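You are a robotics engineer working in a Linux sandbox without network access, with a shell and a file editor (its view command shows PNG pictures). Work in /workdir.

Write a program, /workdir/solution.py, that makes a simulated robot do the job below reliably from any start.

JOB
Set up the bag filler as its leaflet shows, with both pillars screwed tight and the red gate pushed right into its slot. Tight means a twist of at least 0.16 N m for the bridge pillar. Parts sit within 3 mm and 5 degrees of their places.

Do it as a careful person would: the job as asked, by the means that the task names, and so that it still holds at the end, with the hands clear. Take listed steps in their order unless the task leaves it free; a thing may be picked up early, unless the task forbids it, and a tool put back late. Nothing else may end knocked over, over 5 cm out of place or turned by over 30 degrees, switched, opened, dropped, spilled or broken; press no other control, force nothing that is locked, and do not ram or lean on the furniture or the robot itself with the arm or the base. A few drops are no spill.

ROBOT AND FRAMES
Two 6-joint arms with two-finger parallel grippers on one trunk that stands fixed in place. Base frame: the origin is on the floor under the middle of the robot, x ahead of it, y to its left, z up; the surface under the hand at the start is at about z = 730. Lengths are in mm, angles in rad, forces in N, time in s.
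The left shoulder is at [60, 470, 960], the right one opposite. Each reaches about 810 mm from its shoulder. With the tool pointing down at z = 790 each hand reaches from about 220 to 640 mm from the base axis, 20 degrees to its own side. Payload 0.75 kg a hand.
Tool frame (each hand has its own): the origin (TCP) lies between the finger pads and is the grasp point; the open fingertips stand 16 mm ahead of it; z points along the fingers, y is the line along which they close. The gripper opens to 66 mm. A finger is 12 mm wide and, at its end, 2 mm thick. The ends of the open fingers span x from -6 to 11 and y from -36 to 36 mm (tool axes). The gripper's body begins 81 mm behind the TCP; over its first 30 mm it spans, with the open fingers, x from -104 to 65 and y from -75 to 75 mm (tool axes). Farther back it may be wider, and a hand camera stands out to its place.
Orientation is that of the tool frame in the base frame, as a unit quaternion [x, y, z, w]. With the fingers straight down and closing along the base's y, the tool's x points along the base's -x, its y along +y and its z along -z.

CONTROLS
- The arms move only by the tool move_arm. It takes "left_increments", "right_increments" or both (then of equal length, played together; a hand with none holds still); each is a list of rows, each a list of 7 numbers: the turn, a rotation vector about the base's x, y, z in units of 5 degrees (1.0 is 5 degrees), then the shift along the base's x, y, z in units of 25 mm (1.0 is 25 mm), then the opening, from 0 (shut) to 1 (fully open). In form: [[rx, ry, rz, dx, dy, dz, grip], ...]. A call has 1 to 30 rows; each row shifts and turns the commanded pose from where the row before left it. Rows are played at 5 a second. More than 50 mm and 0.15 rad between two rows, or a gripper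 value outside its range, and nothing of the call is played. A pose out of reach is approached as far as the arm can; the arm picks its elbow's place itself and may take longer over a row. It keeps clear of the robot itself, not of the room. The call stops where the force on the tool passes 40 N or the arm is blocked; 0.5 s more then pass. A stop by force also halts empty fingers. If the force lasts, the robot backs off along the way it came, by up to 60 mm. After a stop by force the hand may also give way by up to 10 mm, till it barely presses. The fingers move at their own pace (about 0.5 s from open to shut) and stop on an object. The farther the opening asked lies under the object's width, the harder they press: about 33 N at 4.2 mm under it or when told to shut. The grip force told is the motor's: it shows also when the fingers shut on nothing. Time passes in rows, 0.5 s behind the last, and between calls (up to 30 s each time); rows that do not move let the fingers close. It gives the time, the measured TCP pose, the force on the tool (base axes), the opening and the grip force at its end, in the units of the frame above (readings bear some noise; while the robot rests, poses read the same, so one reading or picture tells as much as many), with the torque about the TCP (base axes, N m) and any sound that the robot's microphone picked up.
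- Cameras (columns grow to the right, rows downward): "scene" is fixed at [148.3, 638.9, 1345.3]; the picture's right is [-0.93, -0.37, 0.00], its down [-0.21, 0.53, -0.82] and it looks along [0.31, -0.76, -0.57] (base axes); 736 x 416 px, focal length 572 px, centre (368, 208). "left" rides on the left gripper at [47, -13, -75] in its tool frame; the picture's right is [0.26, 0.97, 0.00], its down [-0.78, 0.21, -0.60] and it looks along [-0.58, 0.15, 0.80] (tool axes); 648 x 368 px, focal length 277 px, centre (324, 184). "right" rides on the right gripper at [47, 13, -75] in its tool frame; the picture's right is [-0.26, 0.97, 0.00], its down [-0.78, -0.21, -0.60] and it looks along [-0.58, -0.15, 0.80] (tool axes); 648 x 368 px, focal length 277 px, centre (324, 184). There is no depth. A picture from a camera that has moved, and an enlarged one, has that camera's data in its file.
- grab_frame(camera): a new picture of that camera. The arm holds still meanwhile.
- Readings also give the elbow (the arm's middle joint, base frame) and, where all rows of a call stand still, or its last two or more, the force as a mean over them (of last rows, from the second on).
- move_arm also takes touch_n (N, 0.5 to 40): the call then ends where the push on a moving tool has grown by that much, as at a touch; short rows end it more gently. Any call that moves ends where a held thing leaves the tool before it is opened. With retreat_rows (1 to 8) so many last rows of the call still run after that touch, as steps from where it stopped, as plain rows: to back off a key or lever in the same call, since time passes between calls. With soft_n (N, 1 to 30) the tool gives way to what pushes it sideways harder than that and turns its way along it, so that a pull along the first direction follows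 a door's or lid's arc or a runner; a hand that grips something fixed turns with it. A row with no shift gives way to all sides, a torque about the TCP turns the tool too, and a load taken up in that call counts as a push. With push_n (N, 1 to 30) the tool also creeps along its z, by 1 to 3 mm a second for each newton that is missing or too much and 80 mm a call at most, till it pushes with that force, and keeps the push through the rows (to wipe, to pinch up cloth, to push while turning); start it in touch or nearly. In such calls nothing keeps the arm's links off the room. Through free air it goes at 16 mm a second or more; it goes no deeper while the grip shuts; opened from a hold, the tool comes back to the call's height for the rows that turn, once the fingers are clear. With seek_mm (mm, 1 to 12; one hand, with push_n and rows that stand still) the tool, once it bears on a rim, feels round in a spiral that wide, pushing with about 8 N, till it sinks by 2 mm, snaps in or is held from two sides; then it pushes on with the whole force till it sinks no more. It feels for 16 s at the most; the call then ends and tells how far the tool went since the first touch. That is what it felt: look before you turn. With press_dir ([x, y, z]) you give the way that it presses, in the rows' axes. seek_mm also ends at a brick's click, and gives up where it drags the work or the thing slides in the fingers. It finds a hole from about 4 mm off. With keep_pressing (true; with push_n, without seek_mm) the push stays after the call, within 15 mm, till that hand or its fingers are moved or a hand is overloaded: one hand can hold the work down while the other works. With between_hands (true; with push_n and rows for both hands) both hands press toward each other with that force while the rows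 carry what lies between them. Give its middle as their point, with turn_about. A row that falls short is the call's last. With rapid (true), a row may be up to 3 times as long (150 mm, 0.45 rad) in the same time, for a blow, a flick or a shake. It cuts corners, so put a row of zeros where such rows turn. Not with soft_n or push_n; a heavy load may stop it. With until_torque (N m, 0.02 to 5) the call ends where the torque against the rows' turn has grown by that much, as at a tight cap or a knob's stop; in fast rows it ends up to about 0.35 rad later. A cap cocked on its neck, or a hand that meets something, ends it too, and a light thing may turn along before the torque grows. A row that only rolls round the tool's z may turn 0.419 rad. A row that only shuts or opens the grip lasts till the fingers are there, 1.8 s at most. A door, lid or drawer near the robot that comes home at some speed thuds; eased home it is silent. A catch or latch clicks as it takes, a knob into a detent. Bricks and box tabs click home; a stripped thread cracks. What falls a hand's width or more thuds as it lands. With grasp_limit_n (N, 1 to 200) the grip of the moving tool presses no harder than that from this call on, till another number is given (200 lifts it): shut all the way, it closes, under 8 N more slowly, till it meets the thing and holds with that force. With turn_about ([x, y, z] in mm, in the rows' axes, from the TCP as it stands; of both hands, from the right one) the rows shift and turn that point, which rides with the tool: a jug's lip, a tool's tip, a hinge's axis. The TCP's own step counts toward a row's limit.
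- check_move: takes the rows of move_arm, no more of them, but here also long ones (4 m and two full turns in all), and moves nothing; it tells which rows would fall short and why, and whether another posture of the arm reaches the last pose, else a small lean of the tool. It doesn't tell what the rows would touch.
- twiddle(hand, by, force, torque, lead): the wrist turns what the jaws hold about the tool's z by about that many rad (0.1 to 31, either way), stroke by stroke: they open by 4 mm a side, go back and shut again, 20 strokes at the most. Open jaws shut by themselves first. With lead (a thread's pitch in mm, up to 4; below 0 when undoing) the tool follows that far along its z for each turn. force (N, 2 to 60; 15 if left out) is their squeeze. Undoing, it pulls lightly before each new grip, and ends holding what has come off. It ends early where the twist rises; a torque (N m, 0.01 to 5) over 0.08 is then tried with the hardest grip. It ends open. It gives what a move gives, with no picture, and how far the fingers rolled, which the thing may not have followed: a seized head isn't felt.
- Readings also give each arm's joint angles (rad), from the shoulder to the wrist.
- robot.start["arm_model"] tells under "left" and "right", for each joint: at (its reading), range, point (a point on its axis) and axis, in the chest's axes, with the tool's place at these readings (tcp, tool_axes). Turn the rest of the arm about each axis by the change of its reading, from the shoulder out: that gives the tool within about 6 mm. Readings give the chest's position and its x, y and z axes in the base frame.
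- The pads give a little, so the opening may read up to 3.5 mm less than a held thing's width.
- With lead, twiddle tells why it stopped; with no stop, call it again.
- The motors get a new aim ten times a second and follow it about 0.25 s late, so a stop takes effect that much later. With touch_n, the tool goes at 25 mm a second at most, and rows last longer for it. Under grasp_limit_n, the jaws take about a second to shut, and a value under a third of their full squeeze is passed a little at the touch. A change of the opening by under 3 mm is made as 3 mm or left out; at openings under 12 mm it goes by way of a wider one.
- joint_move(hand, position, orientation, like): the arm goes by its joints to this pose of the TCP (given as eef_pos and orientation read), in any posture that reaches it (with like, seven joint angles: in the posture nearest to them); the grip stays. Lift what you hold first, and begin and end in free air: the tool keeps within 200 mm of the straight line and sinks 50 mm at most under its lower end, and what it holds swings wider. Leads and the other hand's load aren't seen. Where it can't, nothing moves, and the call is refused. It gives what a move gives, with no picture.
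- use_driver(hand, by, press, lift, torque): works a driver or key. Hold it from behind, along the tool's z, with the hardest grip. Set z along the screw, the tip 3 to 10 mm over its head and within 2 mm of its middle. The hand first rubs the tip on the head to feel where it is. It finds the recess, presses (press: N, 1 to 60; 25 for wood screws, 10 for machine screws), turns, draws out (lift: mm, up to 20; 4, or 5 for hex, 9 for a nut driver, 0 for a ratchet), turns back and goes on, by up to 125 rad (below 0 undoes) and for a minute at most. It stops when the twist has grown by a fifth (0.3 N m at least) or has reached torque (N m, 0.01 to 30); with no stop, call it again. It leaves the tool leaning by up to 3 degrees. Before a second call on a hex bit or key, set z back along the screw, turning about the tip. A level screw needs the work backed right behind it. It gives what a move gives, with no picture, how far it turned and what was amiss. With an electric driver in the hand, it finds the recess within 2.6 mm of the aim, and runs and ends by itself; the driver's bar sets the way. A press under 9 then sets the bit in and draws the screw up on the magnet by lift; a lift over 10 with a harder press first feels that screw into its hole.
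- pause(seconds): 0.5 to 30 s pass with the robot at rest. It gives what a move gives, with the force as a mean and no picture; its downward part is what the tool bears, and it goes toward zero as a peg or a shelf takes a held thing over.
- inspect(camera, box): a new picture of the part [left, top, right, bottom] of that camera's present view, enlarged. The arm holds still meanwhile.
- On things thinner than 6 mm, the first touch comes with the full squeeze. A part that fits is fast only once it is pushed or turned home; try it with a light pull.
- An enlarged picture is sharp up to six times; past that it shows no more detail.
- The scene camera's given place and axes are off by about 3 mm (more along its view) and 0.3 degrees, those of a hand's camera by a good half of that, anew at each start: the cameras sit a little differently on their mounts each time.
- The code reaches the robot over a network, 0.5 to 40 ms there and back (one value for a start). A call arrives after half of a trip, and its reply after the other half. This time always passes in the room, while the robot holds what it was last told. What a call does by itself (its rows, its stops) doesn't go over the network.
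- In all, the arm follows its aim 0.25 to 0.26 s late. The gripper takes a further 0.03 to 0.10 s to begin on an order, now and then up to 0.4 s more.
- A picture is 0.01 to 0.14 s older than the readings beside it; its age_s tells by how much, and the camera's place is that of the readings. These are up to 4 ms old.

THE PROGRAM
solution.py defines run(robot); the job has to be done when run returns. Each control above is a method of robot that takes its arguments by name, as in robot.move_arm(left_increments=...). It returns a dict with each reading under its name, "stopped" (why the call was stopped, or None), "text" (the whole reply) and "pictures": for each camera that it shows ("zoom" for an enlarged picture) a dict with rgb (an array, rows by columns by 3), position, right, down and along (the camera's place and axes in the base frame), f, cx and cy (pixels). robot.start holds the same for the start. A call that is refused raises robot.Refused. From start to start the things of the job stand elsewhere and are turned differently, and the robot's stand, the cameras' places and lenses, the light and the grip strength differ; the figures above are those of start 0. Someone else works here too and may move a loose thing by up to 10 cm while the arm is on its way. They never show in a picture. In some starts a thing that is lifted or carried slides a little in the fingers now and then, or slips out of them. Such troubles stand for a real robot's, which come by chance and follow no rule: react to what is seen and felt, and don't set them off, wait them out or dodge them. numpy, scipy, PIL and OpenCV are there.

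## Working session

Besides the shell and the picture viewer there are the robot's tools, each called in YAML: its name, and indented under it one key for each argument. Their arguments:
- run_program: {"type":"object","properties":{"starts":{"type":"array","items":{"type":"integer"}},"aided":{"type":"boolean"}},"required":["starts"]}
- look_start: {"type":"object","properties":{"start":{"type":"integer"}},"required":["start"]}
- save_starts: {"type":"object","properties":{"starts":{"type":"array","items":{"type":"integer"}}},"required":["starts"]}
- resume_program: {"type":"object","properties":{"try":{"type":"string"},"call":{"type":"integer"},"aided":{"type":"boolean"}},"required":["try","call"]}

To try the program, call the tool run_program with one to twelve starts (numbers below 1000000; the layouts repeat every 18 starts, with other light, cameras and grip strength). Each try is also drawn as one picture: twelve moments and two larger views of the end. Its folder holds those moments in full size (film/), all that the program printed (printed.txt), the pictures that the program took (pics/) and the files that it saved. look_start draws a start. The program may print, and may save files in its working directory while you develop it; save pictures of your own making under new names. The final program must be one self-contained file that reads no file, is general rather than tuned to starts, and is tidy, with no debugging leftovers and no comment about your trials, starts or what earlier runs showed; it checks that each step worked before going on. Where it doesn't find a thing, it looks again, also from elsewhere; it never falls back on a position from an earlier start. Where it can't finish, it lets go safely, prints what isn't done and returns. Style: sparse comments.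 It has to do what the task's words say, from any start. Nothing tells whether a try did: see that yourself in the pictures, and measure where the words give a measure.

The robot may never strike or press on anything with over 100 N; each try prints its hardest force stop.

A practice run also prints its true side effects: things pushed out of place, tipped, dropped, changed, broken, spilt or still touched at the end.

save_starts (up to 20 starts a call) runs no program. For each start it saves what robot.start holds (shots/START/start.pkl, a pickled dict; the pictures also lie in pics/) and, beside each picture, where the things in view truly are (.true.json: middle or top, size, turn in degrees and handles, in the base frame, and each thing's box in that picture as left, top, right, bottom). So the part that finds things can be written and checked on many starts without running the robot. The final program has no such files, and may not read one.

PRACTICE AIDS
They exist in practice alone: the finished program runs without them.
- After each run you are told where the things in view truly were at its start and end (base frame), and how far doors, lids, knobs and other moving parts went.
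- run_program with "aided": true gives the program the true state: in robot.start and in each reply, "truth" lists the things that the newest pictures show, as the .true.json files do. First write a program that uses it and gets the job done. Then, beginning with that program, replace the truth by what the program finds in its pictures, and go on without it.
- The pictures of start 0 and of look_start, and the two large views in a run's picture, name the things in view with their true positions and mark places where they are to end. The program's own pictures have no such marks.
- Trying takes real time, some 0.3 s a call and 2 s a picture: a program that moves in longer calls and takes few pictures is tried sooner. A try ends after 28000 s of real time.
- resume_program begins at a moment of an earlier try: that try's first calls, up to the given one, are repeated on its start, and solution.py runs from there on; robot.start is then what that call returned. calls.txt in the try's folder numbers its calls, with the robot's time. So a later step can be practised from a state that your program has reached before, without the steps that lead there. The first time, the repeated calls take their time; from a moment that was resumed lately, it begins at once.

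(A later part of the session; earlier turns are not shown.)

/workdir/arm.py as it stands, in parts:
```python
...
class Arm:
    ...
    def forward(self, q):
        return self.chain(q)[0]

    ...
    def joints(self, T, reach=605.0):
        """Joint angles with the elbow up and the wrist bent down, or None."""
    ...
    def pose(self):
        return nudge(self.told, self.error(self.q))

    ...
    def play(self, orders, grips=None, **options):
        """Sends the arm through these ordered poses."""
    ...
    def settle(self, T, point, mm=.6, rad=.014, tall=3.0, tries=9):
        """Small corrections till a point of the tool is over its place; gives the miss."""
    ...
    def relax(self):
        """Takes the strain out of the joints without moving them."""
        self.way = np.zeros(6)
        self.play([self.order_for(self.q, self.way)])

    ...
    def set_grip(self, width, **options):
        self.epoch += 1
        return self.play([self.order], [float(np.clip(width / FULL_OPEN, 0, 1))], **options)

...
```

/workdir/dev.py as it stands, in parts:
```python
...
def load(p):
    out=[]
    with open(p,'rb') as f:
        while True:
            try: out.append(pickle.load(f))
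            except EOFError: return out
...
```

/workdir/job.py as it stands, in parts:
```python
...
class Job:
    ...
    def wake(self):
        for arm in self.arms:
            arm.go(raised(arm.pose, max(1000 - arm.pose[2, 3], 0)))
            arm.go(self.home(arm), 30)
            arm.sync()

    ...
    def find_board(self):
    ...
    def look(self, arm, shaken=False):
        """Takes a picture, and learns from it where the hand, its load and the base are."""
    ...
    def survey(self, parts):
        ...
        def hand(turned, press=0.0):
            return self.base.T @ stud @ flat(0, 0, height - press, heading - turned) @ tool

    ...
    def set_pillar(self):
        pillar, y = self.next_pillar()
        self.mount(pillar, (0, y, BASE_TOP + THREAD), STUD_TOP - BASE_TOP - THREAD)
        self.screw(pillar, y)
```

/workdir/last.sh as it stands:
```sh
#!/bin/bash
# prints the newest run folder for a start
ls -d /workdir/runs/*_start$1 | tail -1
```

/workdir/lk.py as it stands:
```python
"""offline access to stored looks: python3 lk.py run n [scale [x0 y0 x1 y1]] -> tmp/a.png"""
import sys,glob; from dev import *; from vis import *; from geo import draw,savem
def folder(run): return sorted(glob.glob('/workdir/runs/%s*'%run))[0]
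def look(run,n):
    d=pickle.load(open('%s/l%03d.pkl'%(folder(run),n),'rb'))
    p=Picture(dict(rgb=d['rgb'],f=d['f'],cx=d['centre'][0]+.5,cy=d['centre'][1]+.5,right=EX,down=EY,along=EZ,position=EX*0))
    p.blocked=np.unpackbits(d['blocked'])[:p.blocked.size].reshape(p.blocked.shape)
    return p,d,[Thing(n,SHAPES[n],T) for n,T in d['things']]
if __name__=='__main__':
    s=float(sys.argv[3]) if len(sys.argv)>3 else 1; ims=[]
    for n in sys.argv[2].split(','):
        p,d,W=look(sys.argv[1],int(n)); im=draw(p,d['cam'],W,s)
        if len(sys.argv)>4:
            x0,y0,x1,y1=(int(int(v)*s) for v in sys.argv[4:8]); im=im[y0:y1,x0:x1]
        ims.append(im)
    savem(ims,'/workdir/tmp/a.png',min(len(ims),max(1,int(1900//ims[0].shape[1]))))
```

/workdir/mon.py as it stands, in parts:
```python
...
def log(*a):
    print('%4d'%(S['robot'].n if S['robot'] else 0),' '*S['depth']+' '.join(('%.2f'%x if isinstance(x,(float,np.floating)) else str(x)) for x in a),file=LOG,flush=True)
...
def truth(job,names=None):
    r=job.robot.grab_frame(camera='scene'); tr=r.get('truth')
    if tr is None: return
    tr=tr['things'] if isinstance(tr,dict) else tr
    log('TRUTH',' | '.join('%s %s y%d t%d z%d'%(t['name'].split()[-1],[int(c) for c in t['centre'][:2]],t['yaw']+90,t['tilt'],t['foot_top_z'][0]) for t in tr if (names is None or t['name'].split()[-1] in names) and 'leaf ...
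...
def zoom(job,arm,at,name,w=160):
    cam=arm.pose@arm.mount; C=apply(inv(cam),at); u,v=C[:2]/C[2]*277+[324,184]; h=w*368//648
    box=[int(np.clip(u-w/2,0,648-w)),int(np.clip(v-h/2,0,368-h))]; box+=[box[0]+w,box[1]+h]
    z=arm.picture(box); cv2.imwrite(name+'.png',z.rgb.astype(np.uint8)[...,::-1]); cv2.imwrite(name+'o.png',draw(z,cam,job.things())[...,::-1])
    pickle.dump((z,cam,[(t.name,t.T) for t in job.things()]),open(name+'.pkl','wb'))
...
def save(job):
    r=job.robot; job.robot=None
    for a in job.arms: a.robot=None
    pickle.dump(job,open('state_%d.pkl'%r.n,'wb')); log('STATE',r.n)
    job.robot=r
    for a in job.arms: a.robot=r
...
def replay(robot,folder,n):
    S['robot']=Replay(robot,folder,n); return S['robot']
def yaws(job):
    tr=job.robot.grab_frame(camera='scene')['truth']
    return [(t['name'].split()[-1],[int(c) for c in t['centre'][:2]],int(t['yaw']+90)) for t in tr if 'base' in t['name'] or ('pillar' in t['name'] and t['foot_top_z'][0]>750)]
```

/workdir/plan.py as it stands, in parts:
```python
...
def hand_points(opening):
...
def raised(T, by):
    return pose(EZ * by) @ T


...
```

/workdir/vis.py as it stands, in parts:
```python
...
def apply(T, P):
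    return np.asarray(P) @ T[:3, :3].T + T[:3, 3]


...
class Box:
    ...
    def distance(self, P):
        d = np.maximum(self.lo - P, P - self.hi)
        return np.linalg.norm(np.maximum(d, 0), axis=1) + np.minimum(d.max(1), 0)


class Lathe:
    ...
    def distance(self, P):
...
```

```bash
cd /workdir && awk '$1>=630 && $1<=672' runs/032_start1/mon.txt | cut -c1-250; echo; awk '$1>=629 && $1<=700' runs/032_start4/mon.txt | cut -c1-250;  awk '$1>=340 && $1<=435' runs/032_start0/mon.txt | cut -c1-200
```

```text
 631  grip 42 41.80 0.00 shift [-0.06 -0.12  0.26 -0.04 -0.11  0.01]
 633  look 101 l [352.2  38.1 799.8] surp [-0.07 -0.21 -0.45 -0.04  0.02 -0.07] base [ 0.04  0.07 -0.01] cam 1.00/187 base 1.00/40
 633 watch gate [382.41  37.37 738.55] moved [ 0.24 -2.13 -0.45  0.    0.   -0.03] gate 0.89/108
 633 PICK gate right t6 w24 az0>0 to [501. -49. 842.] cost 1.4
 637   look 102 r [336.9  37.7 870.9] surp [-0.23 -0.36  0.03  0.02 -0.01  0.01] base [0.08 0.14 0.02] cam 0.89/514 base 0.82/339
 637  watch gate [382.55  37.27 738.29] moved [ 0.14 -0.1  -0.27 -0.    0.   -0.01] gate 0.99/82
 638  grip 42 41.60 0.10 shift [ 0.41  0.7  -0.01  0.11 -0.11  0.  ]
 640   look 103 r [353.7  34.6 809.7] surp [-0.65  0.11 -0.09 -0.02  0.02  0.06] base [ 0.06 -0.03 -0.01] cam 0.91/243 base 0.80/121
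 640  watch gate [382.72  37.25 737.95] moved [ 0.17 -0.02 -0.34 -0.    0.   -0.02] gate 1.00/112
 641  settle 1 [-0.51  1.68  2.2   0.35 -0.19 -0.11]
 643   look 104 r [350.3  38.2 761.5] surp [ 0.67 -0.22 -0.17 -0.01  0.07  0.01] base [ 0.09  0.12 -0.02] cam 0.92/131 base 0.85/88
 643  watch gate [382.54  37.57 738.4 ] moved [-0.18  0.32  0.45 -0.    0.    0.05] gate 0.90/132
 643  settle 0 [-0.   -0.59  1.06 -0.43 -0.14  0.11]
 644  grip 0 22.80 32.70 shift [-0.24 -0.81 -1.46 -0.32 -0.18 -0.06]
 646  look 105 r [348.   38.5 795. ] surp [ 0.16 -0.04 -0.41 -0.   -0.04  0.04] base [ 0.05 -0.   -0.01] gate 0.89/50 cam 0.94/163 base 0.85/68 hold [-0.11 -0.13  0.29  0.42  2.39  0.5 ]
 648 look 106 r [414.8 -52.  896.4] surp [-0.33  0.41 -0.11  0.07  0.07 -0.03] base [ 0.06 -0.07  0.07] gate 0.77/44 gate 0.79/44 cam 0.69/206 base 0.90/139 hold [-0.7  -0.15  1.21  0.32 11.62  0.32]
 650 look 107 r [418.5 -53.7 881. ] surp [-0.29 -0.04  0.25 -0.13  0.09  0.04] base [-0.03  0.02  0.02] gate 0.79/44 gate 0.79/44 cam 0.85/228 base 0.83/149 hold [-0.67 -0.16  1.17  0.26 11.63  0.33]
 651 settle 1 [ 0.4   0.86 -1.1   0.    0.28  0.1 ]
 657 advance 6 to -0.50 reached -3.88 off [-1.91 -2.08 -0.96  0.51 -0.73  0.33] F [-2.7 -3.8  2.8]
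 658 look 108 r [418.7 -55.6 863.6] surp [ 0.27 -0.04  0.2   0.06 -0.04 -0.01] base [-0.35  0.06  0.04] gate 0.79/44 gate 0.79/44 cam 0.73/190 base 0.70/122 hold [-0.53 -0.14  0.81  0.09 10.09  0.34]
 669 advance 3 to -12 reached 41.04 off [ 0.68  4.78  0.45 -1.39  1.62  0.28] F [-10.7 -11.7  -1.7]
 672 look 109 r [413.8 -50.  865. ] surp [-0.01 -0.   -0.16 -0.01  0.    0.02] base [ 0.13  0.03 -0.  ] gate 0.79/44 gate 0.79/44 cam 0.91/224 base 0.86/141 hold [-0.32 -0.11  0.42 -0.17  8.3   0.16]

 629  TRUTH pillar [512, 68] y-18 t0 z755 | pillar [512, -68] y-77 t0 z755 | base [512, 0] y0 t0 z739
 629 STATE 629
 629 PICK cup left t30 w2 az12>-35 to [516.   2. 755.] cost 3.4
 632   look 78 l [374.7 113.3 877.1] surp [-0.74  0.2   0.3   0.01  0.05  0.05] base [ 0.04  0.06 -0.04] cam 0.80/274 base 0.67/120
 632  watch cup [424.59 154.85 739.16] moved [ 0.54 -0.14  0.67  0.   -0.   -0.  ] cup 0.92/134
 633  grip 16 15.50 0.10 shift [ 0.83  0.04  1.53 -0.09  0.09  0.18]
 635   look 79 l [427.2 132.4 823.4] surp [-0.94  0.23  0.33 -0.11 -0.05  0.12] base [-0.05 -0.1  -0.03] cam 0.82/203 base 0.72/119
 635  watch cup [424.54 155.05 739.34] moved [-0.05  0.2   0.18  0.    0.    0.  ] cup 0.93/180
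 635  settle 0 [ 0.24 -1.71 -0.14 -0.07  0.01 -0.13]
 637   look 80 l [427.4 131.4 778.6] surp [ 0.14  0.09 -0.18  0.03 -0.01 -0.01] base [ 0.07 -0.09 -0.01] cam 0.81/92 base 0.68/52
 637  watch cup [424.21 154.93 739.29] moved [-0.33 -0.12 -0.05  0.    0.    0.  ] cup 0.88/151
 638  settle 1 [-0.36  0.43  0.04 -0.08 -0.12 -0.13]
 639  grip 0 4.00 24.40 shift [-0.02 -0.71 -0.11 -0.04  0.27 -0.34]
 641  look 81 l [426.2 129.3 811.4] surp [-0.08 -0.09 -0.45 -0.   -0.   -0.03] base [ 0.08 -0.08  0.  ] cup 0.60/77 cup 0.64/81 cam 0.77/181 base 0.72/126 hold [ 0.27 -0.05  1.71 -2.24 -0.99  1.23]
 641 PUT
 643  look 82 l [498.1 -16.7 829.9] surp [-0.03 -0.32  0.73  0.05  0.01 -0.04] base [0.06 0.07 0.02] cup 0.72/91 cup 0.71/90 cam 0.62/235 base 0.85/104 hold [ 0.47 -0.2   1.98 -2.94 -1.5   1.62]
 645  settle 1 [-0.41  1.39 -0.62 -0.02  0.26  0.09]
 649  advance 4 to 15 reached 12.04 off [ 0.69 -0.57 -0.07  0.16 -0.07  0.02] F [-2.   3.3  2.3]
 650  look 83 l [499.6 -17.6 807.3] surp [-0.35  0.25 -0.49  0.05  0.01  0.01] base [ 0.47 -0.31 -0.07] cup 0.72/92 cup 0.72/92 cam 0.67/222 base 0.66/130 hold [ 0.53 -0.34  1.89 -3.2  -1.81  1.73]
 656  advance 6 to -9 reached 1.97 off [ 1.94  0.55 -0.18  0.12 -0.51  0.27] F [-8.6 10.5  7.5]
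 657  look 84 l [502.  -17.2 797.5] surp [ 0.12 -0.21 -0.07 -0.02  0.02 -0.02] base [-0.07  0.25 -0.08] cup 0.70/90 cup 0.70/90 cam 0.67/215 base 0.66/131 hold [ 0.54 -0.39  1.94 -3.61 -2.4   1.96]
 660  settle 1 [-1.    0.94 -0.64 -0.04  0.38 -0.08]
 665  advance 5 to 15 reached 11.60 off [-0.01 -0.21  0.11 -0.06  0.34 -0.29] F [-5.   6.   1.3]
 666  look 85 l [500.1 -17.5 807.4] surp [ 0.09 -0.07 -0.09  0.01  0.02 -0.01] base [-0.03  0.04 -0.05] cup 0.77/98 cup 0.77/98 cam 0.69/228 base 0.72/141 hold [ 0.6  -0.57  1.69 -3.38 -2.54  1.78]
 672  advance 6 to -9 reached 3.07 off [ 2.63  0.02  0.11 -0.36 -0.02  0.35] F [-0.3  0.3  6.7]
 673  look 86 l [502.8 -17.1 798.8] surp [ 0.01  0.01 -0.01 -0.02  0.   -0.01] base [ 0.04 -0.02 -0.05] cup 0.78/100 cup 0.77/99 cam 0.66/211 base 0.66/130 hold [ 0.64 -0.7   1.57 -3.44 -2.87  1.78]
 675  settle 0 [ 0.71  0.38  1.31  0.09 -0.03 -0.02]
 677  advance 2 to 15 reached 20.77 off [ 1.13 -1.62 -0.08 -0.35 -0.69 -0.35] F [-4.6  4.1  1.4]
 678  look 87 l [502.3 -18.8 816.2] surp [ 0.03 -0.01 -0.03  0.01  0.01 -0.02] base [ 0.01 -0.04  0.08] cup 0.79/101 cup 0.80/102 cam 0.74/225 base 0.86/136 hold [ 0.66 -0.84  1.32 -3.34 -3.04  1.71]
 688  advance 10 to -9 reached 2.77 off [ 1.41 -0.13  0.08 -0.32 -0.07  0.66] F [-10.4   9.1   8.6]
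 689  look 88 l [502.8 -17.3 798.2] surp [-0.01 -0.01  0.01 -0.01  0.   -0.02] base [ 0.04  0.08 -0.03] cup 0.78/100 cup 0.79/101 cam 0.67/217 base 0.69/136 hold [ 0.91 -1.14  1.02 -2.95 -2.56  1.49]
 691  settle 0 [-0.44 -0.01  0.26 -0.04  0.1   0.01]
 695  advance 4 to 15 reached 12.60 off [-0.04  0.   -0.02 -0.03 -0.12 -0.27] F [-8.  10.1  1.6]
 696  look 89 l [500.3 -17.1 807.7] surp [ 0.03 -0.01 -0.01  0.    0.01 -0.01] base [-0.08  0.02  0.01] cup 0.82/104 cam 0.69/226 base 0.66/130 hold [ 0.77 -1.19  0.8  -3.23 -3.42  1.64]
 343   grip 40 39.80 0.10 shift [-0.1   0.2  -0.1   0.11  0.    0.01]
 343  TIGHTEN 0.05 [ 0.05  0.04  0.03  0.02  0.   -0.06]
 348  settle 5 [-0.24  0.09 -2.69  0.49  0.43  0.16]
 349  grip 0 23.10 9.90 shift [-1.21 -0.01 -0.38  0.09  0.23  0.12]
 352  grip 40 40.50 0.10 shift [-1.4   1.39 -2.57  0.37  0.29  0.05]
 354   look 63 l [454.4  20.3 825.4] surp [ 0.14 -0.04  0.06 -0.   -0.01 -0.02] base [-0.24  0.19 -0.05] cam 1.00/70 base 0.92/145
 354  height 0.00
 356  settle 2 [ 0.24 -0.1  -0.69 -0.3   0.41 -0.07]
 357   grip 0 22.40 33.10 shift [-0.42  0.04 -0.05  0.    0.01  0.02]
 374   grip 40 40.50 0.00 shift [ 0.1 -0.1  0.3 -0.   0.  -0. ]
 374  TIGHTEN 0.21 [0.09 0.14 0.16 0.13 0.13 0.17 0.22 0.17 0.26 0.16 0.14 0.28 0.15 0.18 0.19]
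 378  settle 4 [ 0.11  0.39  0.94 -0.31  0.16  0.15]
 379  grip 0 23.10 10.00 shift [-1.39 -0.09 -0.78  0.35  0.02  0.04]
 382  grip 40 40.50 0.10 shift [-0.1  -0.21 -0.29 -0.07  0.09 -0.01]
 384   look 64 l [455.8  20.5 825.5] surp [-0.05 -0.07 -0.08 -0.01  0.02  0.  ] base [0.57 0.35 0.19] cam 1.00/78 base 0.97/153
 384  height 0.00
 386  settle 2 [-0.44  0.53  1.24 -0.16  0.38 -0.  ]
 387   grip 0 22.70 33.00 shift [-0.25  0.16 -0.42  0.02 -0.01  0.  ]
 395   grip 40 40.50 0.00 shift [-0.39  0.3  -1.3   0.   -0.    0.  ]
 395  TIGHTEN 0.10 [ 0.04  0.12  0.09 -0.02  0.06  0.06]
 397  settle 2 [ 0.34  0.83 -2.41  0.26  0.3   0.28]
 398  grip 0 23.10 10.00 shift [ 2.52  0.62 -0.34 -0.08 -0.46 -0.12]
 401  grip 40 40.50 0.10 shift [-0.1  -0.1   0.11  0.09  0.05 -0.17]
 403   look 65 l [456.4  20.5 826.4] surp [-0.06 -0.03 -0.03 -0.01  0.01  0.01] base [-0.31 -0.38 -0.16] cam 0.99/79 base 0.99/151
 403  height 0.09
 403  settle 0 [ 0.82 -0.4  -1.06  0.08 -0.42  0.21]
 404   grip 0 22.70 32.60 shift [ 0.36 -0.39 -0.26  0.1  -0.    0.22]
 412   grip 40 40.50 0.00 shift [-0.12 -0.2   2.9   0.11  0.01  0.  ]
 412  TIGHTEN 0.05 [0.   0.08 0.   0.02 0.04 0.06]
 415  settle 3 [ 0.62  0.29 -3.37  0.2  -0.16 -0.11]
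 416  grip 0 23.10 9.70 shift [ 1.32  0.33  0.17  0.13 -0.45  0.13]
 419  grip 40 40.50 0.10 shift [-0.4   0.39 -1.09 -0.07  0.11  0.16]
 421   look 66 l [456.   20.4 826.1] surp [-0.1   0.04  0.04  0.02  0.01  0.02] base [0.06 0.25 0.07] cam 1.00/73 base 0.97/150
 421  height 0.00
 422  settle 1 [ 0.57  0.55 -1.   -0.07 -0.07  0.14]
 423   grip 0 22.70 32.60 shift [ 0.49  0.06 -0.14 -0.01 -0.13 -0.02]
 431   grip 40 40.50 0.00 shift [-0.51  0.4   0.01  0.09  0.12  0.24]
 431  TIGHTEN 0.08 [0.07 0.09 0.02 0.06 0.02 0.08]
 434  settle 3 [ 0.3   0.8  -0.63  0.16  0.3   0.05]
 435  grip 0 23.10 9.60 shift [-3.5   0.2  -1.35  0.46  0.36 -0.18]
```

```bash
cd /workdir && python3 - <<'EOF'
from dev import *
L=load('/workdir/runs/032_start0/log.pkl')
np.set_printoptions(precision=3)
for i in list(range(355,375))+list(range(398,413)):
    n,k,r=L[i]
    if n=='grab_frame':
        print(i,[(t['name'][-6:],t['centre'],t['yaw'],t['foot_top_z']) for t in r.get('truth',[]) if 'pillar' in t['name'] or 'base' in t['name']]); continue
    R=Ro.from_quat(r['left_orientation']).as_matrix()
    inc=np.array(k.get('left_increments',[[0]*7])).sum(0)
    print(i,np.array(r['left_eef_pos']),np.array(r['left_joint angles'])[[0,1,3,4,5,6]],r['left_grip_width'],r['left_gripper_force'],r['left_force'],np.round(-np.array(r['left_moment'])@R,2),(inc[:3]*5).round(1),(inc[3:6]*25).round(1))
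EOF
```

```text
355 [458.3  12.7 826.8] [ 0.92   0.986  0.768 -0.211  1.253  1.061] 40.5 0.0 [-0.3, 0.4, 2.1] [ 0.14 -0.17 -0.  ] [-0.4 -0.7  0.1] [ 2.9 -1.1  0.4]
356 [457.4  14.4 826.9] [ 0.92   0.986  0.768 -0.213  1.264  1.061] 40.5 0.1 [-10.0, 12.5, 0.1] [-0.25  0.05  0.06] [ 0.5  0.3 -0.1] [-1.   1.8 -0.2]
357 [457.1  14.4 826.9] [ 0.922  0.988  0.768 -0.213  1.265  1.061] 22.4 33.1 [-9.8, 13.5, 0.2] [-0.21  0.02 -0.02] [0. 0. 0.] [0. 0. 0.]
358 [457.4  14.2 826.7] [ 0.92   0.983  0.777 -0.213  1.255  1.058] 22.4 33.5 [4.6, -5.4, 9.0] [ 0.01 -0.06  0.09] [ 0.6  0.7 -0.7] [-3.   2.9 -7.6]
359 [457.4  14.2 826.7] [ 0.92   0.983  0.777 -0.213  1.255  1.056] 22.4 33.1 [5.9, -9.6, 9.6] [ 0.25 -0.13  0.13] [ 0.  -0.  -0.7] [ 0. -0. -1.]
360 [457.4  14.2 826.7] [ 0.92   0.976  0.794 -0.213  1.239  1.045] 22.4 33.0 [8.5, -11.2, 11.1] [ 0.24 -0.15  0.16] [ 0.  -0.  -0.7] [ 0. -0. -1.]
361 [457.1  14.4 826.9] [ 0.92   0.965  0.812 -0.209  1.223  1.033] 22.4 33.0 [14.0, -19.4, -2.9] [ 0.37 -0.03  0.12] [-1.8 -1.4 -0.7] [ 2.7 -3.6 23.9]
362 [456.9  14.5 827. ] [ 0.918  0.956  0.827 -0.208  1.21   1.026] 22.4 33.1 [16.1, -21.5, -3.8] [ 0.36 -0.02  0.12] [-0.2 -0.2 -0.8] [-0.3  0.1  0.2]
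363 [456.8  14.6 826.7] [ 0.916  0.951  0.838 -0.202  1.199  1.011] 22.4 32.9 [14.3, -18.5, -3.8] [0.32 0.02 0.17] [-0.1 -0.1 -0.8] [-0.2  0.   0.1]
364 [456.8  14.6 826.8] [ 0.916  0.946  0.85  -0.202  1.187  1.   ] 22.4 32.9 [14.5, -18.7, -2.4] [ 0.32 -0.23  0.21] [-0.1  0.  -0.7] [-0.5 -0.3 -0.3]
365 [456.8  14.7 826.8] [ 0.915  0.941  0.857 -0.197  1.18   0.984] 22.4 33.3 [14.4, -18.5, -2.0] [ 0.44 -0.05  0.16] [-0.2 -0.2 -0.8] [-0.1 -0.1  0. ]
366 [456.7  14.7 826.8] [ 0.915  0.935  0.871 -0.197  1.166  0.976] 22.4 33.1 [13.9, -19.0, -2.2] [ 0.32 -0.17  0.25] [-0.   0.  -0.7] [-0.3 -0.2 -0. ]
367 [456.7  14.8 826.8] [ 0.913  0.93   0.878 -0.192  1.159  0.958] 22.4 33.2 [14.0, -18.9, -3.1] [ 0.44 -0.04  0.15] [-0.1 -0.1 -0.8] [-0.1 -0.   0. ]
368 [456.6  14.8 826.9] [ 0.911  0.927  0.887 -0.187  1.152  0.944] 22.4 32.9 [14.9, -19.1, -3.4] [ 0.48 -0.04  0.13] [-0.2  0.1 -0.7] [-0.6 -0.4 -0. ]
369 [456.5  14.9 826.9] [ 0.911  0.92   0.902 -0.187  1.136  0.937] 22.4 32.9 [15.8, -19.5, -3.4] [ 0.35 -0.22  0.27] [-0.2 -0.  -0.7] [-0.5 -0.4  0.1]
370 [456.4  15.  827. ] [ 0.909  0.915  0.911 -0.183  1.126  0.923] 22.4 32.8 [15.2, -19.0, -3.9] [ 0.54 -0.03  0.14] [-0.2 -0.2 -0.8] [-0.2  0.  -0.1]
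371 [456.4  15.  826.9] [ 0.908  0.913  0.915 -0.182  1.124  0.913] 22.4 33.1 [14.4, -19.6, -3.4] [ 0.46 -0.11  0.17] [ 0.1 -0.  -0.7] [-0.4  0.4 -2.2]
372 [456.3  15.1 827. ] [ 0.908  0.909  0.922 -0.18   1.115  0.901] 22.4 33.1 [9.9, -12.5, -3.8] [0.33 0.03 0.18] [ 0.  -0.  -0.7] [-0.  0.  0.]
373 [456.3  15.1 826.9] [ 0.908  0.909  0.923 -0.18   1.115  0.897] 22.4 32.6 [8.4, -9.6, -3.1] [ 0.25 -0.11  0.02] [-0.1  0.3  1.6] [ 1.1  1.2 -4. ]
374 [456.4  15.  827.2] [ 0.908  0.908  0.923 -0.18   1.115  0.899] 40.5 0.0 [7.0, -8.7, -1.4] [-0.09  0.03  0.  ] [0. 0. 0.] [0. 0. 0.]
398 [460.3  14.5 828.4] [ 0.915  0.979  0.778 -0.211  1.248  1.054] 23.1 10.0 [5.8, -8.0, 5.8] [ 0.25 -0.26 -0.06] [0. 0. 0.] [0. 0. 0.]
399 [458.8  15.8 824.3] [ 0.796  0.979  0.789  0.173  1.243 -1.063] 23.5 10.8 [-12.8, 12.1, 1.7] [0.26 0.04 0.1 ] [   5.3   -2.9 -109.5] [ 0.6  2.5 -5.8]
400 [458.9  15.7 824.4] [ 0.796  0.983  0.778  0.175  1.251 -1.066] 23.3 10.8 [7.9, -7.8, -1.0] [-0.16 -0.22  0.02] [-1.  -0.4  0.7] [ 0.3 -0.9 10.4]
401 [458.8  15.6 824.5] [ 0.796  0.983  0.778  0.175  1.251 -1.068] 40.5 0.1 [4.3, -4.6, -0.5] [-0.04 -0.1  -0.01] [0. 0. 0.] [0. 0. 0.]
402 [457.4  14.8 827.4] [ 0.915  0.984  0.768 -0.195  1.265  1.047] 40.5 0.2 [-11.5, 13.9, 0.1] [-0.22  0.01  0.02] [ -4.2   3.5 109.1] [-2.3 -0.8 -6.4]
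403 [('pillar', [460.0, -118.0, 805.0], -114.0, [755.0, 854.0]), ('pillar', [461.0, 18.0, 805.0], -105.0, [755.0, 854.0]), ('r base', [460.0, -50.0, 753.0], -90.0, [739.0, 767.0])]
404 [457.7  14.4 827.1] [ 0.915  0.991  0.754 -0.197  1.276  1.049] 22.7 32.6 [-10.8, 15.2, 0.1] [-0.52  0.1  -0.09] [0. 0. 0.] [0. 0. 0.]
405 [458.   14.4 826.9] [ 0.915  0.988  0.763 -0.194  1.265  1.042] 22.7 33.2 [7.5, -9.7, 8.3] [ 0.47 -0.14 -0.01] [-0.2  0.5 -1.2] [-1.9 -1.2 -1.7]
406 [458.   14.4 826.9] [ 0.913  0.986  0.766 -0.194  1.264  1.038] 22.7 32.8 [4.2, -4.3, 7.9] [ 0.36 -0.1   0.07] [ 0.   0.1 -0.7] [-0.4  0.1 -1.5]
407 [458.2  14.4 826.7] [ 0.913  0.981  0.778 -0.192  1.251  1.012] 22.7 33.3 [6.2, -9.2, 9.1] [ 0.34 -0.07 -0.01] [ 0.  -0.  -0.7] [ 0. -0. -1.]
408 [458.   14.4 826.9] [ 0.913  0.977  0.782 -0.19   1.25   1.004] 22.4 33.5 [6.1, -7.5, -1.9] [0.11 0.08 0.01] [-1.4 -1.1 -0.8] [ 2.3 -3.  19.3]
409 [458.   14.5 826.9] [ 0.911  0.977  0.782 -0.185  1.25   0.997] 22.4 33.2 [1.7, -0.1, -6.1] [-0.08  0.22  0.04] [-0.   0.1 -0.7] [-0.5  0.1  0.3]
410 [457.9  14.5 826.9] [ 0.909  0.977  0.782 -0.182  1.25   0.984] 22.4 32.8 [4.0, -4.5, -4.2] [0.1  0.09 0.06] [-0.   0.  -0.7] [-0.1 -0.1 -0. ]
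411 [457.9  14.7 826.9] [ 0.909  0.974  0.789 -0.182  1.243  0.981] 22.4 33.3 [-1.5, 2.8, -4.0] [-0.35  0.25 -0.01] [0.7 0.6 1. ] [ 1.4  3.5 -6.6]
412 [457.8  14.5 829.8] [ 0.909  0.974  0.78  -0.182  1.253  0.981] 40.5 0.0 [-4.6, 6.7, -0.7] [-0.19  0.13  0.02] [0. 0. 0.] [0. 0. 0.]
```

```bash
cd /workdir && python3 - <<'EOF'
from dev import *
for f in('032_start0','032_start4','032_start1'):
    L=load('/workdir/runs/%s/log.pkl'%f)
    out=[]
    for i,(n,k,r) in enumerate(L):
        if n=='grab_frame' and r.get('truth') and 300<i<630:
            for t in r['truth']:
                if 'pillar' in t['name'] and 750<t['foot_top_z'][0]<757 and t['centre'][1]>0: out.append((i,int(t['yaw']+90)))
    print(f,out)
EOF
cat > solution.py <<'EOF'
import sys; sys.path.insert(0,'/workdir')
from mon import *
class Stop(Exception): pass
def run(robot):
    job=Job(replay(robot,'032_start0',403)); keep={}
    old=Job.tighten
    def hook(self,arm,hand,w):
        if job.robot.n>=403: keep.update(arm=arm,hand=hand); raise Stop()
        return old(self,arm,hand,w)
    Job.tighten=hook
    try:
        job.wake(); job.find_board(); job.survey(job.parts); truth(job); job.set_pillar()
        try: job.set_pillar()
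        except Stop: pass
        save(job); arm,hand=keep['arm'],keep['hand']; pillar=list(job.mounted)[1]
        for dx,dz in ((0,0),(3,0),(-3,0),(0,-8),(0,8),(6,0)):
            job.look(arm,True); goal=raised(hand(0)@pose((dx,0,0)),dz); arm.go(goal); arm.settle(goal,PAD,.5,.02,3)
            arm.relax()
            arm.set_grip(0,grasp_limit_n=200)
            if dx==0 and dz==0: zoom(job,arm,apply(arm.pose,PAD),'z0',240)
            q0=arm.q.copy(); o=arm.joints(arm.order,700); out=[]
            for k in range(9):
                o=o+np.eye(6)[5]*.008
                arm.play([arm.forward(o)])
                out.append((np.degrees(arm.q[5]-q0[5]),-arm.moment@arm.pose[:3,2]))
            log('EXP',dx,dz,arm.width,'dq',np.degrees(arm.q-q0),'\n',np.array(out).T,yaws(job))
            arm.relax(); arm.set_grip(40)
    except: log(traceback.format_exc())
    truth(job)
EOF
```

```text
032_start0 [(304, -17), (313, 241), (322, 131), (333, 31), (354, -11), (384, -15), (403, -15), (421, -15), (440, -15), (460, -15), (478, -15), (497, -15), (514, -15), (531, -15), (553, -15), (571, -15), (584, -16)]
032_start4 [(385, -39), (394, 221), (403, 122), (411, 22), (432, -13), (461, -18), (478, -18), (497, -18), (515, -18), (535, -18), (554, -18), (571, -18), (589, -18), (605, -18), (627, -18), (628, -18), (629, -18)]
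032_start1 [(380, 16), (386, -55), (397, 236), (404, 174), (411, 106), (431, 28), (450, -12), (476, -17), (496, -23), (497, -23), (498, -23), (502, -23), (505, -23), (507, -23), (510, -23), (512, -23), (518, -23), (525, -23), (530, -23), (542, -23), (546, -23), (547, -23), (550, -23), (553, -23), (555, -23), (563, -23), (565, -23), (570, -23), (576, -23), (582, -23), (595, -23), (599, -23), (600, -23), (604, -23), (607, -23), (609, -23), (615, -23), (617, -23), (622, -23), (629, -23)]
```

resume_program:
  try: "032_start0"
  call: 403
  aided: true

```text
start 0: the program ran to its end; ended at 700 s after 123 calls; force stops 0; side effects: none; picture: runs/033_start0/film.png
truly, at the start (base frame, mm): catch cup middle [342.0, 103.0, 758.0], turned 18.0 degrees; hopper bridge middle [320.0, -50.0, 760.0], turned -90.0 degrees; slide gate middle [356.0, 178.0, 763.0], turned -90.0 degrees; button hopper middle [490.0, -240.0, 782.0], turned -90.0 degrees; hopper cover middle [329.0, -230.0, 754.0], turned -117.0 degrees; bridge pillar middle [500.0, 165.0, 788.0], turned -90.0 degrees; bridge pillar middle [500.0, 105.0, 788.0], turned -90.0 degrees; filler base middle [460.0, -50.0, 753.0], turned -90.0 degrees; filler board middle [400.0, -50.0, 744.0], turned -90.0 degrees; bag filler leaflet middle [686.0, -122.0, 863.0], turned -89.0 degrees
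truly, at the end (base frame, mm): catch cup middle [342.0, 103.0, 758.0], turned 18.0 degrees; hopper bridge middle [320.0, -50.0, 760.0], turned -90.0 degrees; slide gate middle [356.0, 178.0, 763.0], turned -90.0 degrees; button hopper middle [490.0, -240.0, 782.0], turned -90.0 degrees; hopper cover middle [329.0, -230.0, 754.0], turned -117.0 degrees; bridge pillar middle [460.0, -117.0, 805.0], turned -113.0 degrees; bridge pillar middle [460.0, 19.0, 805.0], turned -105.0 degrees; filler base middle [460.0, -49.0, 753.0], turned -90.0 degrees; filler board middle [400.0, -50.0, 744.0], turned -90.0 degrees; bag filler leaflet middle [686.0, -122.0, 863.0], turned -89.0 degrees
```

```bash
cd /workdir && sed -n '/ 403 STATE/,$p' $(./last.sh 0)/mon.txt | cut -c1-200
```

```text
 403 STATE 403
 404 look 66 l [456.5  20.3 826.3] surp [ 0.1  -0.15 -0.06 -0.03 -0.01 -0.01] base [0.17 0.52 0.06] cam 1.00/79 base 0.98/154
 407 settle 2 [ 0.14  0.26 -0.28  0.15 -0.05 -0.41]
 409 grip 0 22.70 33.40 shift [-0.63 -0.56 -0.51  0.04 -0.    0.  ]
 420 EXP 0 0 22.40 dq [ 0.01 -0.04  0.04 -0.01 -0.04  3.36] 
 [[0.12 0.13 0.13 0.73 1.51 1.85 2.67 3.01 3.36]
 [0.06 0.16 0.14 0.17 0.11 0.09 0.07 0.11 0.1 ]] [('pillar', [460, -117], -24), ('pillar', [460, 19], -15), ('base', [460, -49], 0)]
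 422 grip 40 39.60 0.20 shift [ 0.2  -0.29  2.18 -0.12 -0.12  0.1 ]
 423 look 67 l [455.7  19.9 825.3] surp [ 0.   -0.08 -0.06 -0.02  0.01  0.  ] base [-0.23  0.11  0.18] cam 1.00/81 base 0.98/159
 432 settle 8 [-0.41  0.2  -2.28  0.05  0.52  0.08]
 434 grip 0 22.70 32.60 shift [ 0.    0.17  0.16  0.01 -0.    0.11]
 444 EXP 3 0 22.40 dq [ 0.06  0.2  -0.43 -0.09  0.31  3.48] 
 [[0.   0.69 0.83 1.1  1.26 1.82 2.52 3.38 3.48]
 [0.04 0.09 0.11 0.18 0.13 0.13 0.16 0.05 0.12]] [('pillar', [460, -117], -24), ('pillar', [460, 19], -15), ('base', [460, -49], 0)]
 446 grip 40 40.50 0.00 shift [-0.01 -0.01  0.11 -0.    0.12 -0.  ]
 447 look 68 l [454.8  20.2 827.3] surp [ 0.17 -0.09  0.03 -0.01 -0.02 -0.02] base [-0.04  0.06 -0.01] cam 1.00/80 base 0.98/159
 448 settle 0 [-0.01 -0.46 -1.28  0.   -0.17  0.  ]
 450 grip 0 22.70 32.60 shift [-0.16 -0.33 -0.03  0.01  0.02  0.02]
 460 EXP -3 0 22.40 dq [ 0.01 -0.21  0.39 -0.11 -0.36  2.87] 
 [[0.01 0.14 0.33 0.34 0.82 1.13 2.22 2.64 2.87]
 [0.09 0.1  0.13 0.14 0.21 0.14 0.04 0.07 0.18]] [('pillar', [460, -117], -24), ('pillar', [460, 19], -15), ('base', [460, -49], 0)]
 462 grip 40 40.50 0.00 shift [-0.  -0.1  0.2 -0.   0.  -0. ]
 463 look 69 l [459.7  20.6 827.7] surp [ 0.02  0.03  0.04  0.01  0.   -0.  ] base [-0.06  0.01  0.04] cam 1.00/87 base 0.98/149
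 471 settle 7 [-0.41 -0.18 -1.02 -0.27  0.16 -0.15]
 473 grip 0 22.70 32.70 shift [-0.21 -0.43  0.06 -0.01 -0.    0.  ]
 483 EXP 0 -8 22.40 dq [ 0.05  0.04 -0.09 -0.17 -0.01  3.1 ] 
 [[0.21 0.21 0.43 0.79 1.25 1.73 2.31 2.99 3.1 ]
 [0.   0.06 0.13 0.2  0.15 0.2  0.09 0.11 0.13]] [('pillar', [460, -117], -23), ('pillar', [460, 19], -15), ('base', [460, -49], 0)]
 485 grip 40 39.60 0.10 shift [ 0.1 -0.1  0.1 -0.   0.  -0. ]
 486 look 70 l [456.9  20.5 818.7] surp [-0.    0.    0.03  0.    0.    0.01] base [-0.06  0.13  0.03] cam 1.00/80 base 0.98/158
 489 settle 2 [-0.    0.11  0.62 -0.02  0.04 -0.08]
 491 grip 0 22.70 32.90 shift [ 0.01 -0.41  0.18  0.01  0.   -0.12]
 501 EXP 0 8 22.40 dq [ 0.05 -0.16  0.32 -0.2  -0.27  2.71] 
 [[0.   0.   0.31 1.09 1.2  1.6  2.39 2.71 2.71]
 [0.04 0.03 0.08 0.1  0.16 0.15 0.07 0.07 0.15]] [('pillar', [460, -117], -23), ('pillar', [460, 19], -15), ('base', [460, -49], 0)]
 503 grip 40 39.60 0.10 shift [-0.08  0.2  -3.1   0.   -0.    0.01]
 504 look 71 l [455.9  21.1 829.2] surp [ 0.01  0.01  0.06  0.02  0.   -0.  ] base [0.09 0.17 0.12] cam 1.00/78 base 0.99/157
 511 settle 6 [ 0.4   0.14 -1.86  0.05  0.18  0.02]
 513 grip 0 22.20 32.90 shift [ 0.09  0.18 -0.05 -0.03 -0.    0.12]
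 523 EXP 6 0 22.20 dq [ 0.11  0.21 -0.48 -0.31  0.46  2.81] 
 [[0.06 0.26 0.26 0.92 1.15 1.55 1.56 2.02 2.81]
 [0.05 0.09 0.09 0.12 0.18 0.21 0.2  0.24 0.2 ]] [('pillar', [460, -117], -23), ('pillar', [460, 19], -15), ('base', [460, -49], 0)]
 525 grip 40 40.30 0.20 shift [ 0.1  -0.1   0.19 -0.11 -0.   -0.01]
 526 TRUTH cup [342, 103] y108 t0 z739 | bridge [320, -50] y0 t0 z741 | gate [356, 178] y0 t0 z751 | hopper [490, -240] y0 t0 z747 | cover [329, -230] y-27 t0 z739 | pillar [460, -117] y-23 t0 z755 | 
```

```bash
cd /workdir && python3 lk.py 032_start1 107,108,109,117 2 150 0 560 260 && cp tmp/a.png tmp/b.png && python3 lk.py 032_start4 80,81,83,84 2 100 0 560 260; python3 - <<'EOF'
from dev import *
for f,nm,a,b in(('032_start1','gate',643,690),('032_start4','cup',637,700)):
    L=load('/workdir/runs/%s/log.pkl'%f)
    for i,(n,k,r) in enumerate(L):
        if n=='grab_frame' and r.get('truth') and a<=i<b:
            print(i,[(t['centre'],t['yaw'],t['tilt'],t['foot_top_z']) for t in r['truth'] if nm in t['name']])
EOF
```

```text
643 [([374.0, 36.0, 751.0], -90.0, 0, [739.0, 763.0])]
646 [([371.0, 37.0, 785.0], -90.0, 3, [771.0, 798.0])]
648 [([438.0, -51.0, 880.0], -85.0, 12, [860.0, 899.0])]
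650 [([444.0, -52.0, 869.0], -84.0, 3, [855.0, 883.0])]
658 [([444.0, -53.0, 853.0], -84.0, 1, [841.0, 866.0])]
672 [([440.0, -51.0, 856.0], -90.0, 2, [842.0, 870.0])]
674 [([446.0, -52.0, 870.0], -85.0, 2, [856.0, 883.0])]
682 [([445.0, -53.0, 854.0], -85.0, 2, [841.0, 868.0])]
637 [([421.0, 153.0, 758.0], -90.0, 0, [739.0, 777.0])]
641 [([418.0, 150.0, 793.0], -85.0, 3, [773.0, 814.0])]
643 [([507.0, 0.0, 810.0], -133.0, 1, [790.0, 830.0])]
650 [([509.0, -1.0, 788.0], -133.0, 0, [768.0, 807.0])]
657 [([511.0, -1.0, 778.0], -133.0, 1, [758.0, 797.0])]
666 [([509.0, -1.0, 787.0], -134.0, 1, [768.0, 807.0])]
673 [([512.0, -1.0, 779.0], -134.0, 1, [759.0, 798.0])]
678 [([511.0, -3.0, 796.0], -134.0, 1, [777.0, 816.0])]
689 [([511.0, -1.0, 778.0], -134.0, 1, [759.0, 798.0])]
696 [([510.0, -1.0, 788.0], -134.0, 1, [769.0, 807.0])]
```

View /workdir/tmp/b.png

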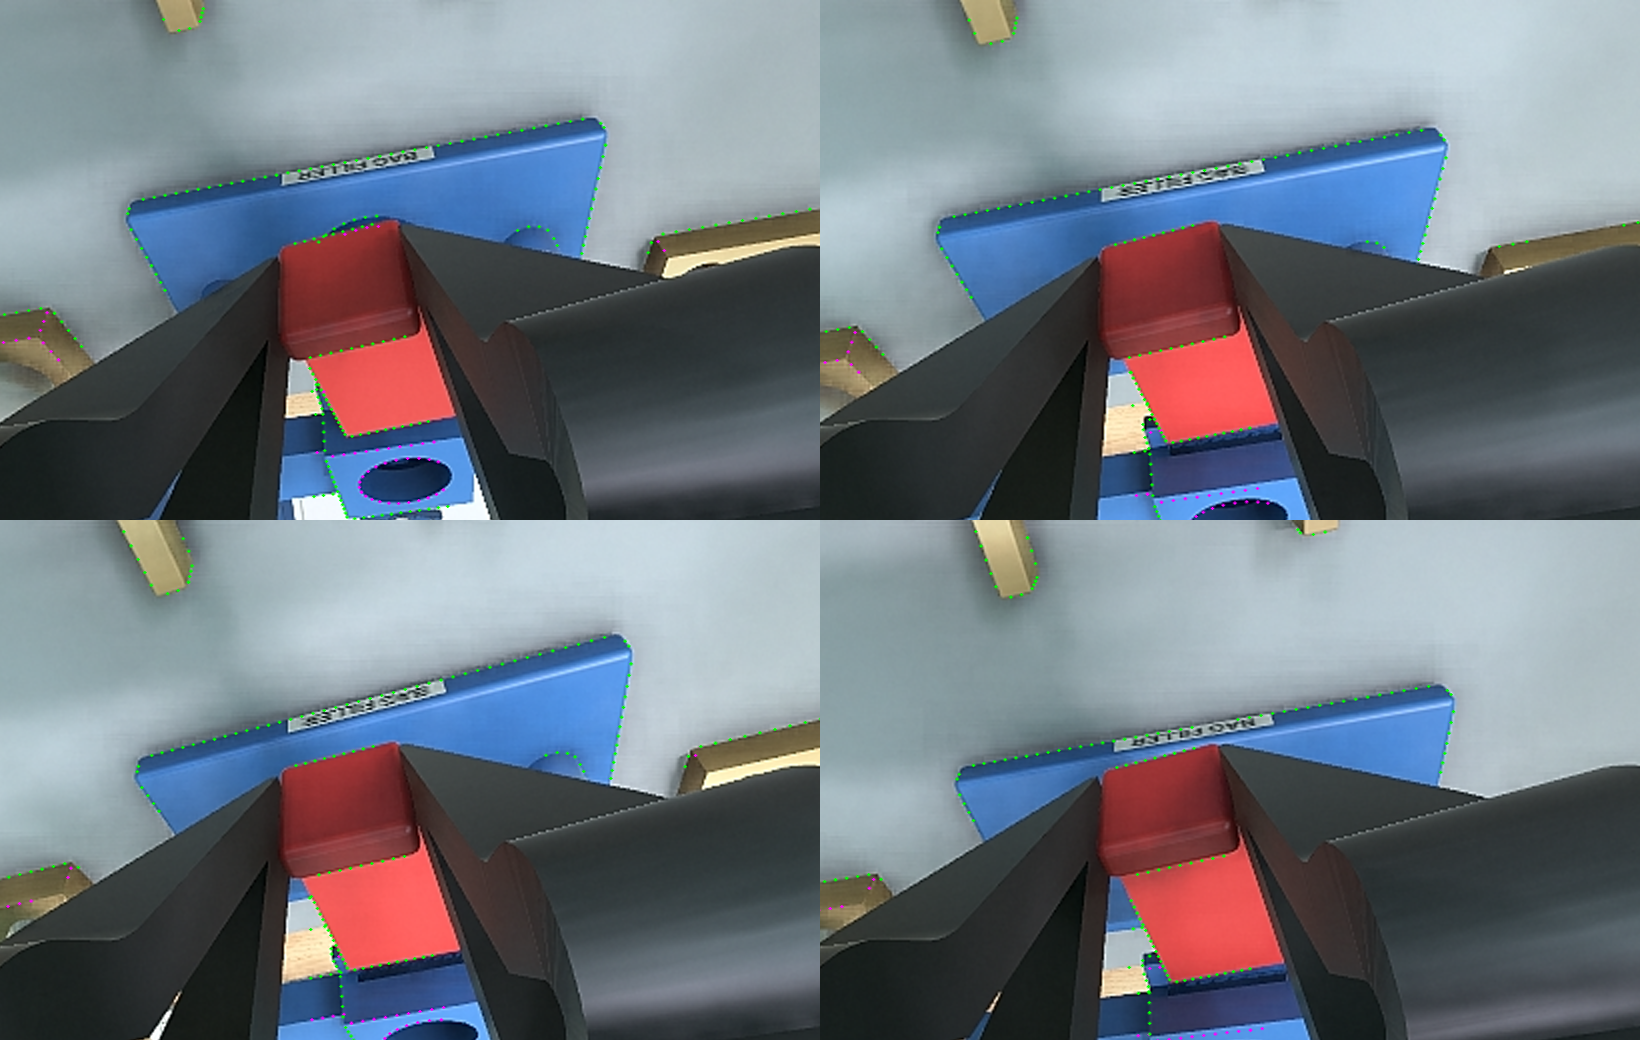

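View /workdir/tmp/a.png

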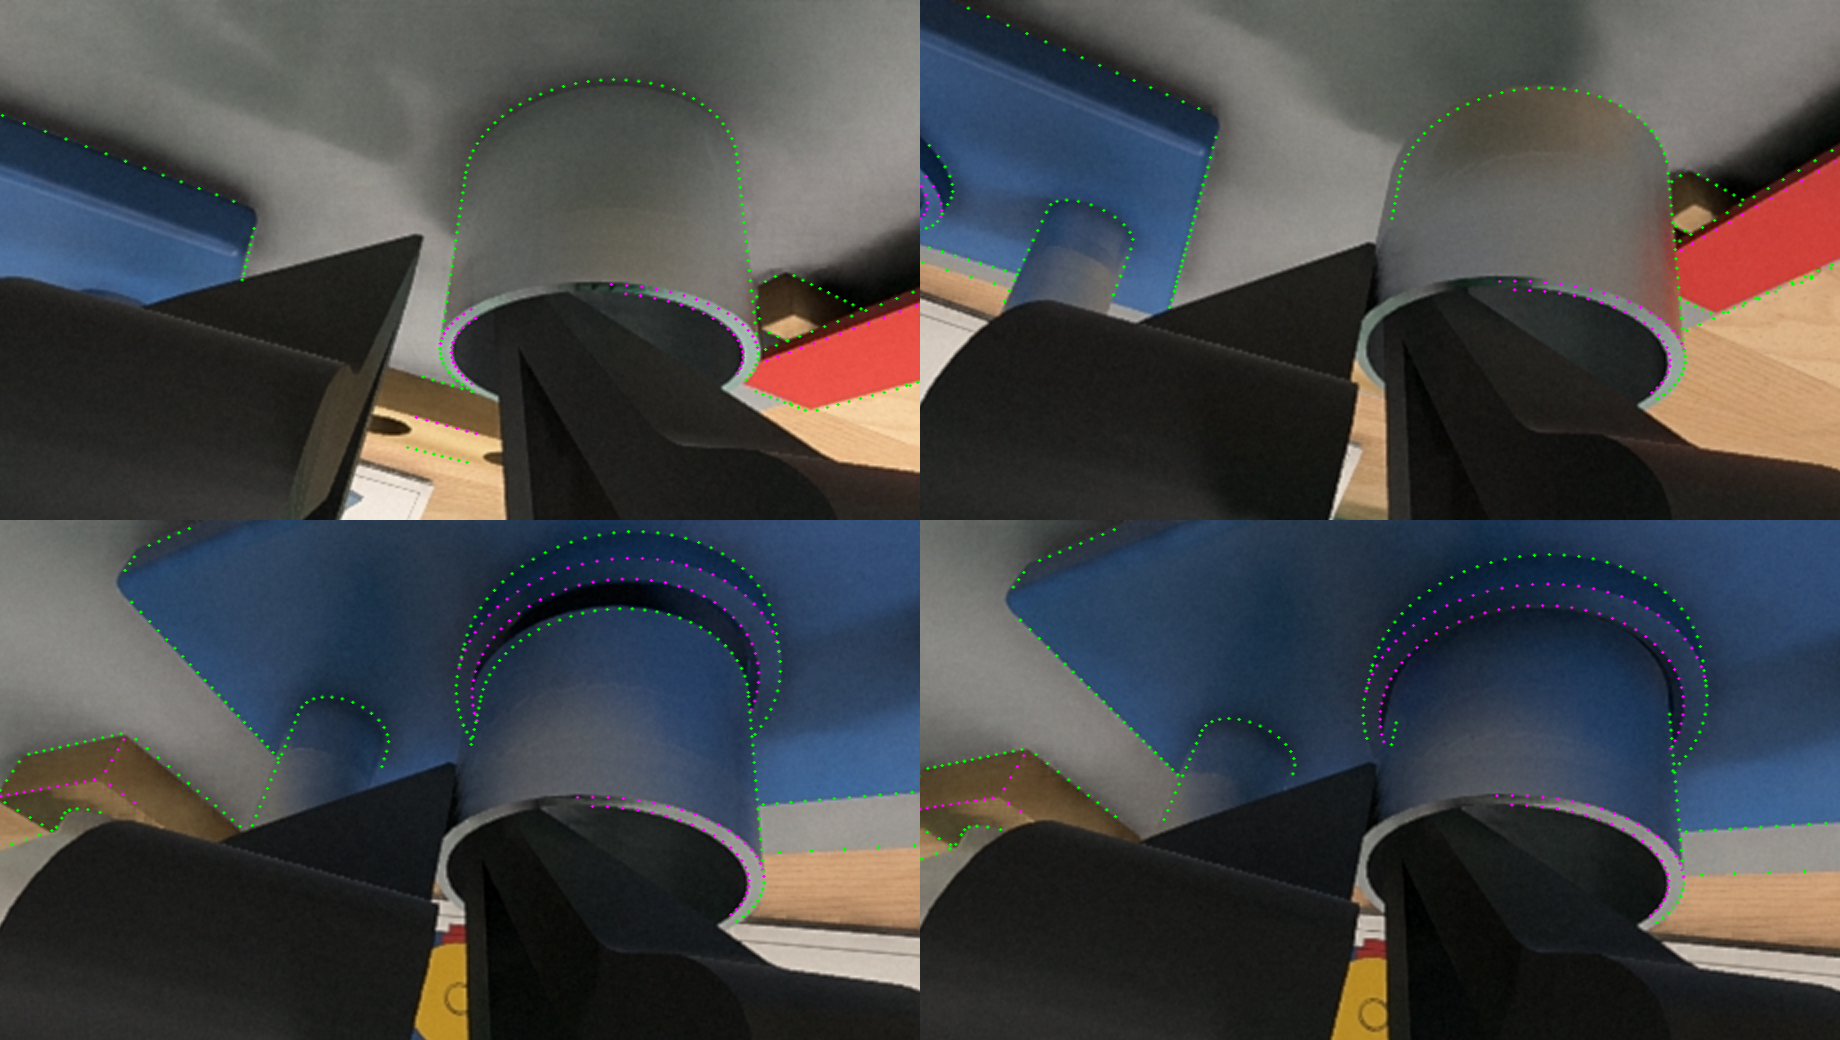

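```bash
cd /workdir && python3 - <<'EOF'
from lk import *
from plan import *
p,d,W=look('032_start4',84)
T=d['cam']@inv(d['mount']); print(T)
for op in (4,16):
  P=hand_points(op)
  for t in W:
    if t.name in('pillar','base'):
        D=t.distance(apply(T,P)); k=D.argmin(); print(op,t.name,t.T[:3,3],D.min(),P[k])
for t in W:
    if t.name=='pillar': print('top in tool',apply(inv(T)@t.T,[(0,0,99),(0,0,82)]))
EOF
```

```text
[[ -0.73   0.58   0.35 502.03]
 [  0.49   0.81  -0.32 -17.17]
 [ -0.47  -0.05  -0.88 797.46]
 [  0.     0.     0.     1.  ]]
4 base [516.19   1.37 739.  ] 15.913849941541343 [11.  5. 16.]
4 pillar [516.04  69.38 755.48] 5.9233828889350555 [ 14.14  76.   -79.  ]
4 pillar [516.59 -65.6  755.21] 25.39148449072674 [-6. -5. 16.]
16 base [516.19   1.37 739.  ] 15.584679526698551 [11. 11. 16.]
16 pillar [516.04  69.38 755.48] 5.9233828889350555 [ 14.14  76.   -79.  ]
16 pillar [516.59 -65.6  755.21] 21.59926138998791 [ -6. -11.  16.]
top in tool [[  5.5   75.24 -72.4 ]
 [ 13.55  76.15 -57.45]]
top in tool [[-61.48 -34.89 -29.38]
 [-53.45 -33.78 -14.44]]
```

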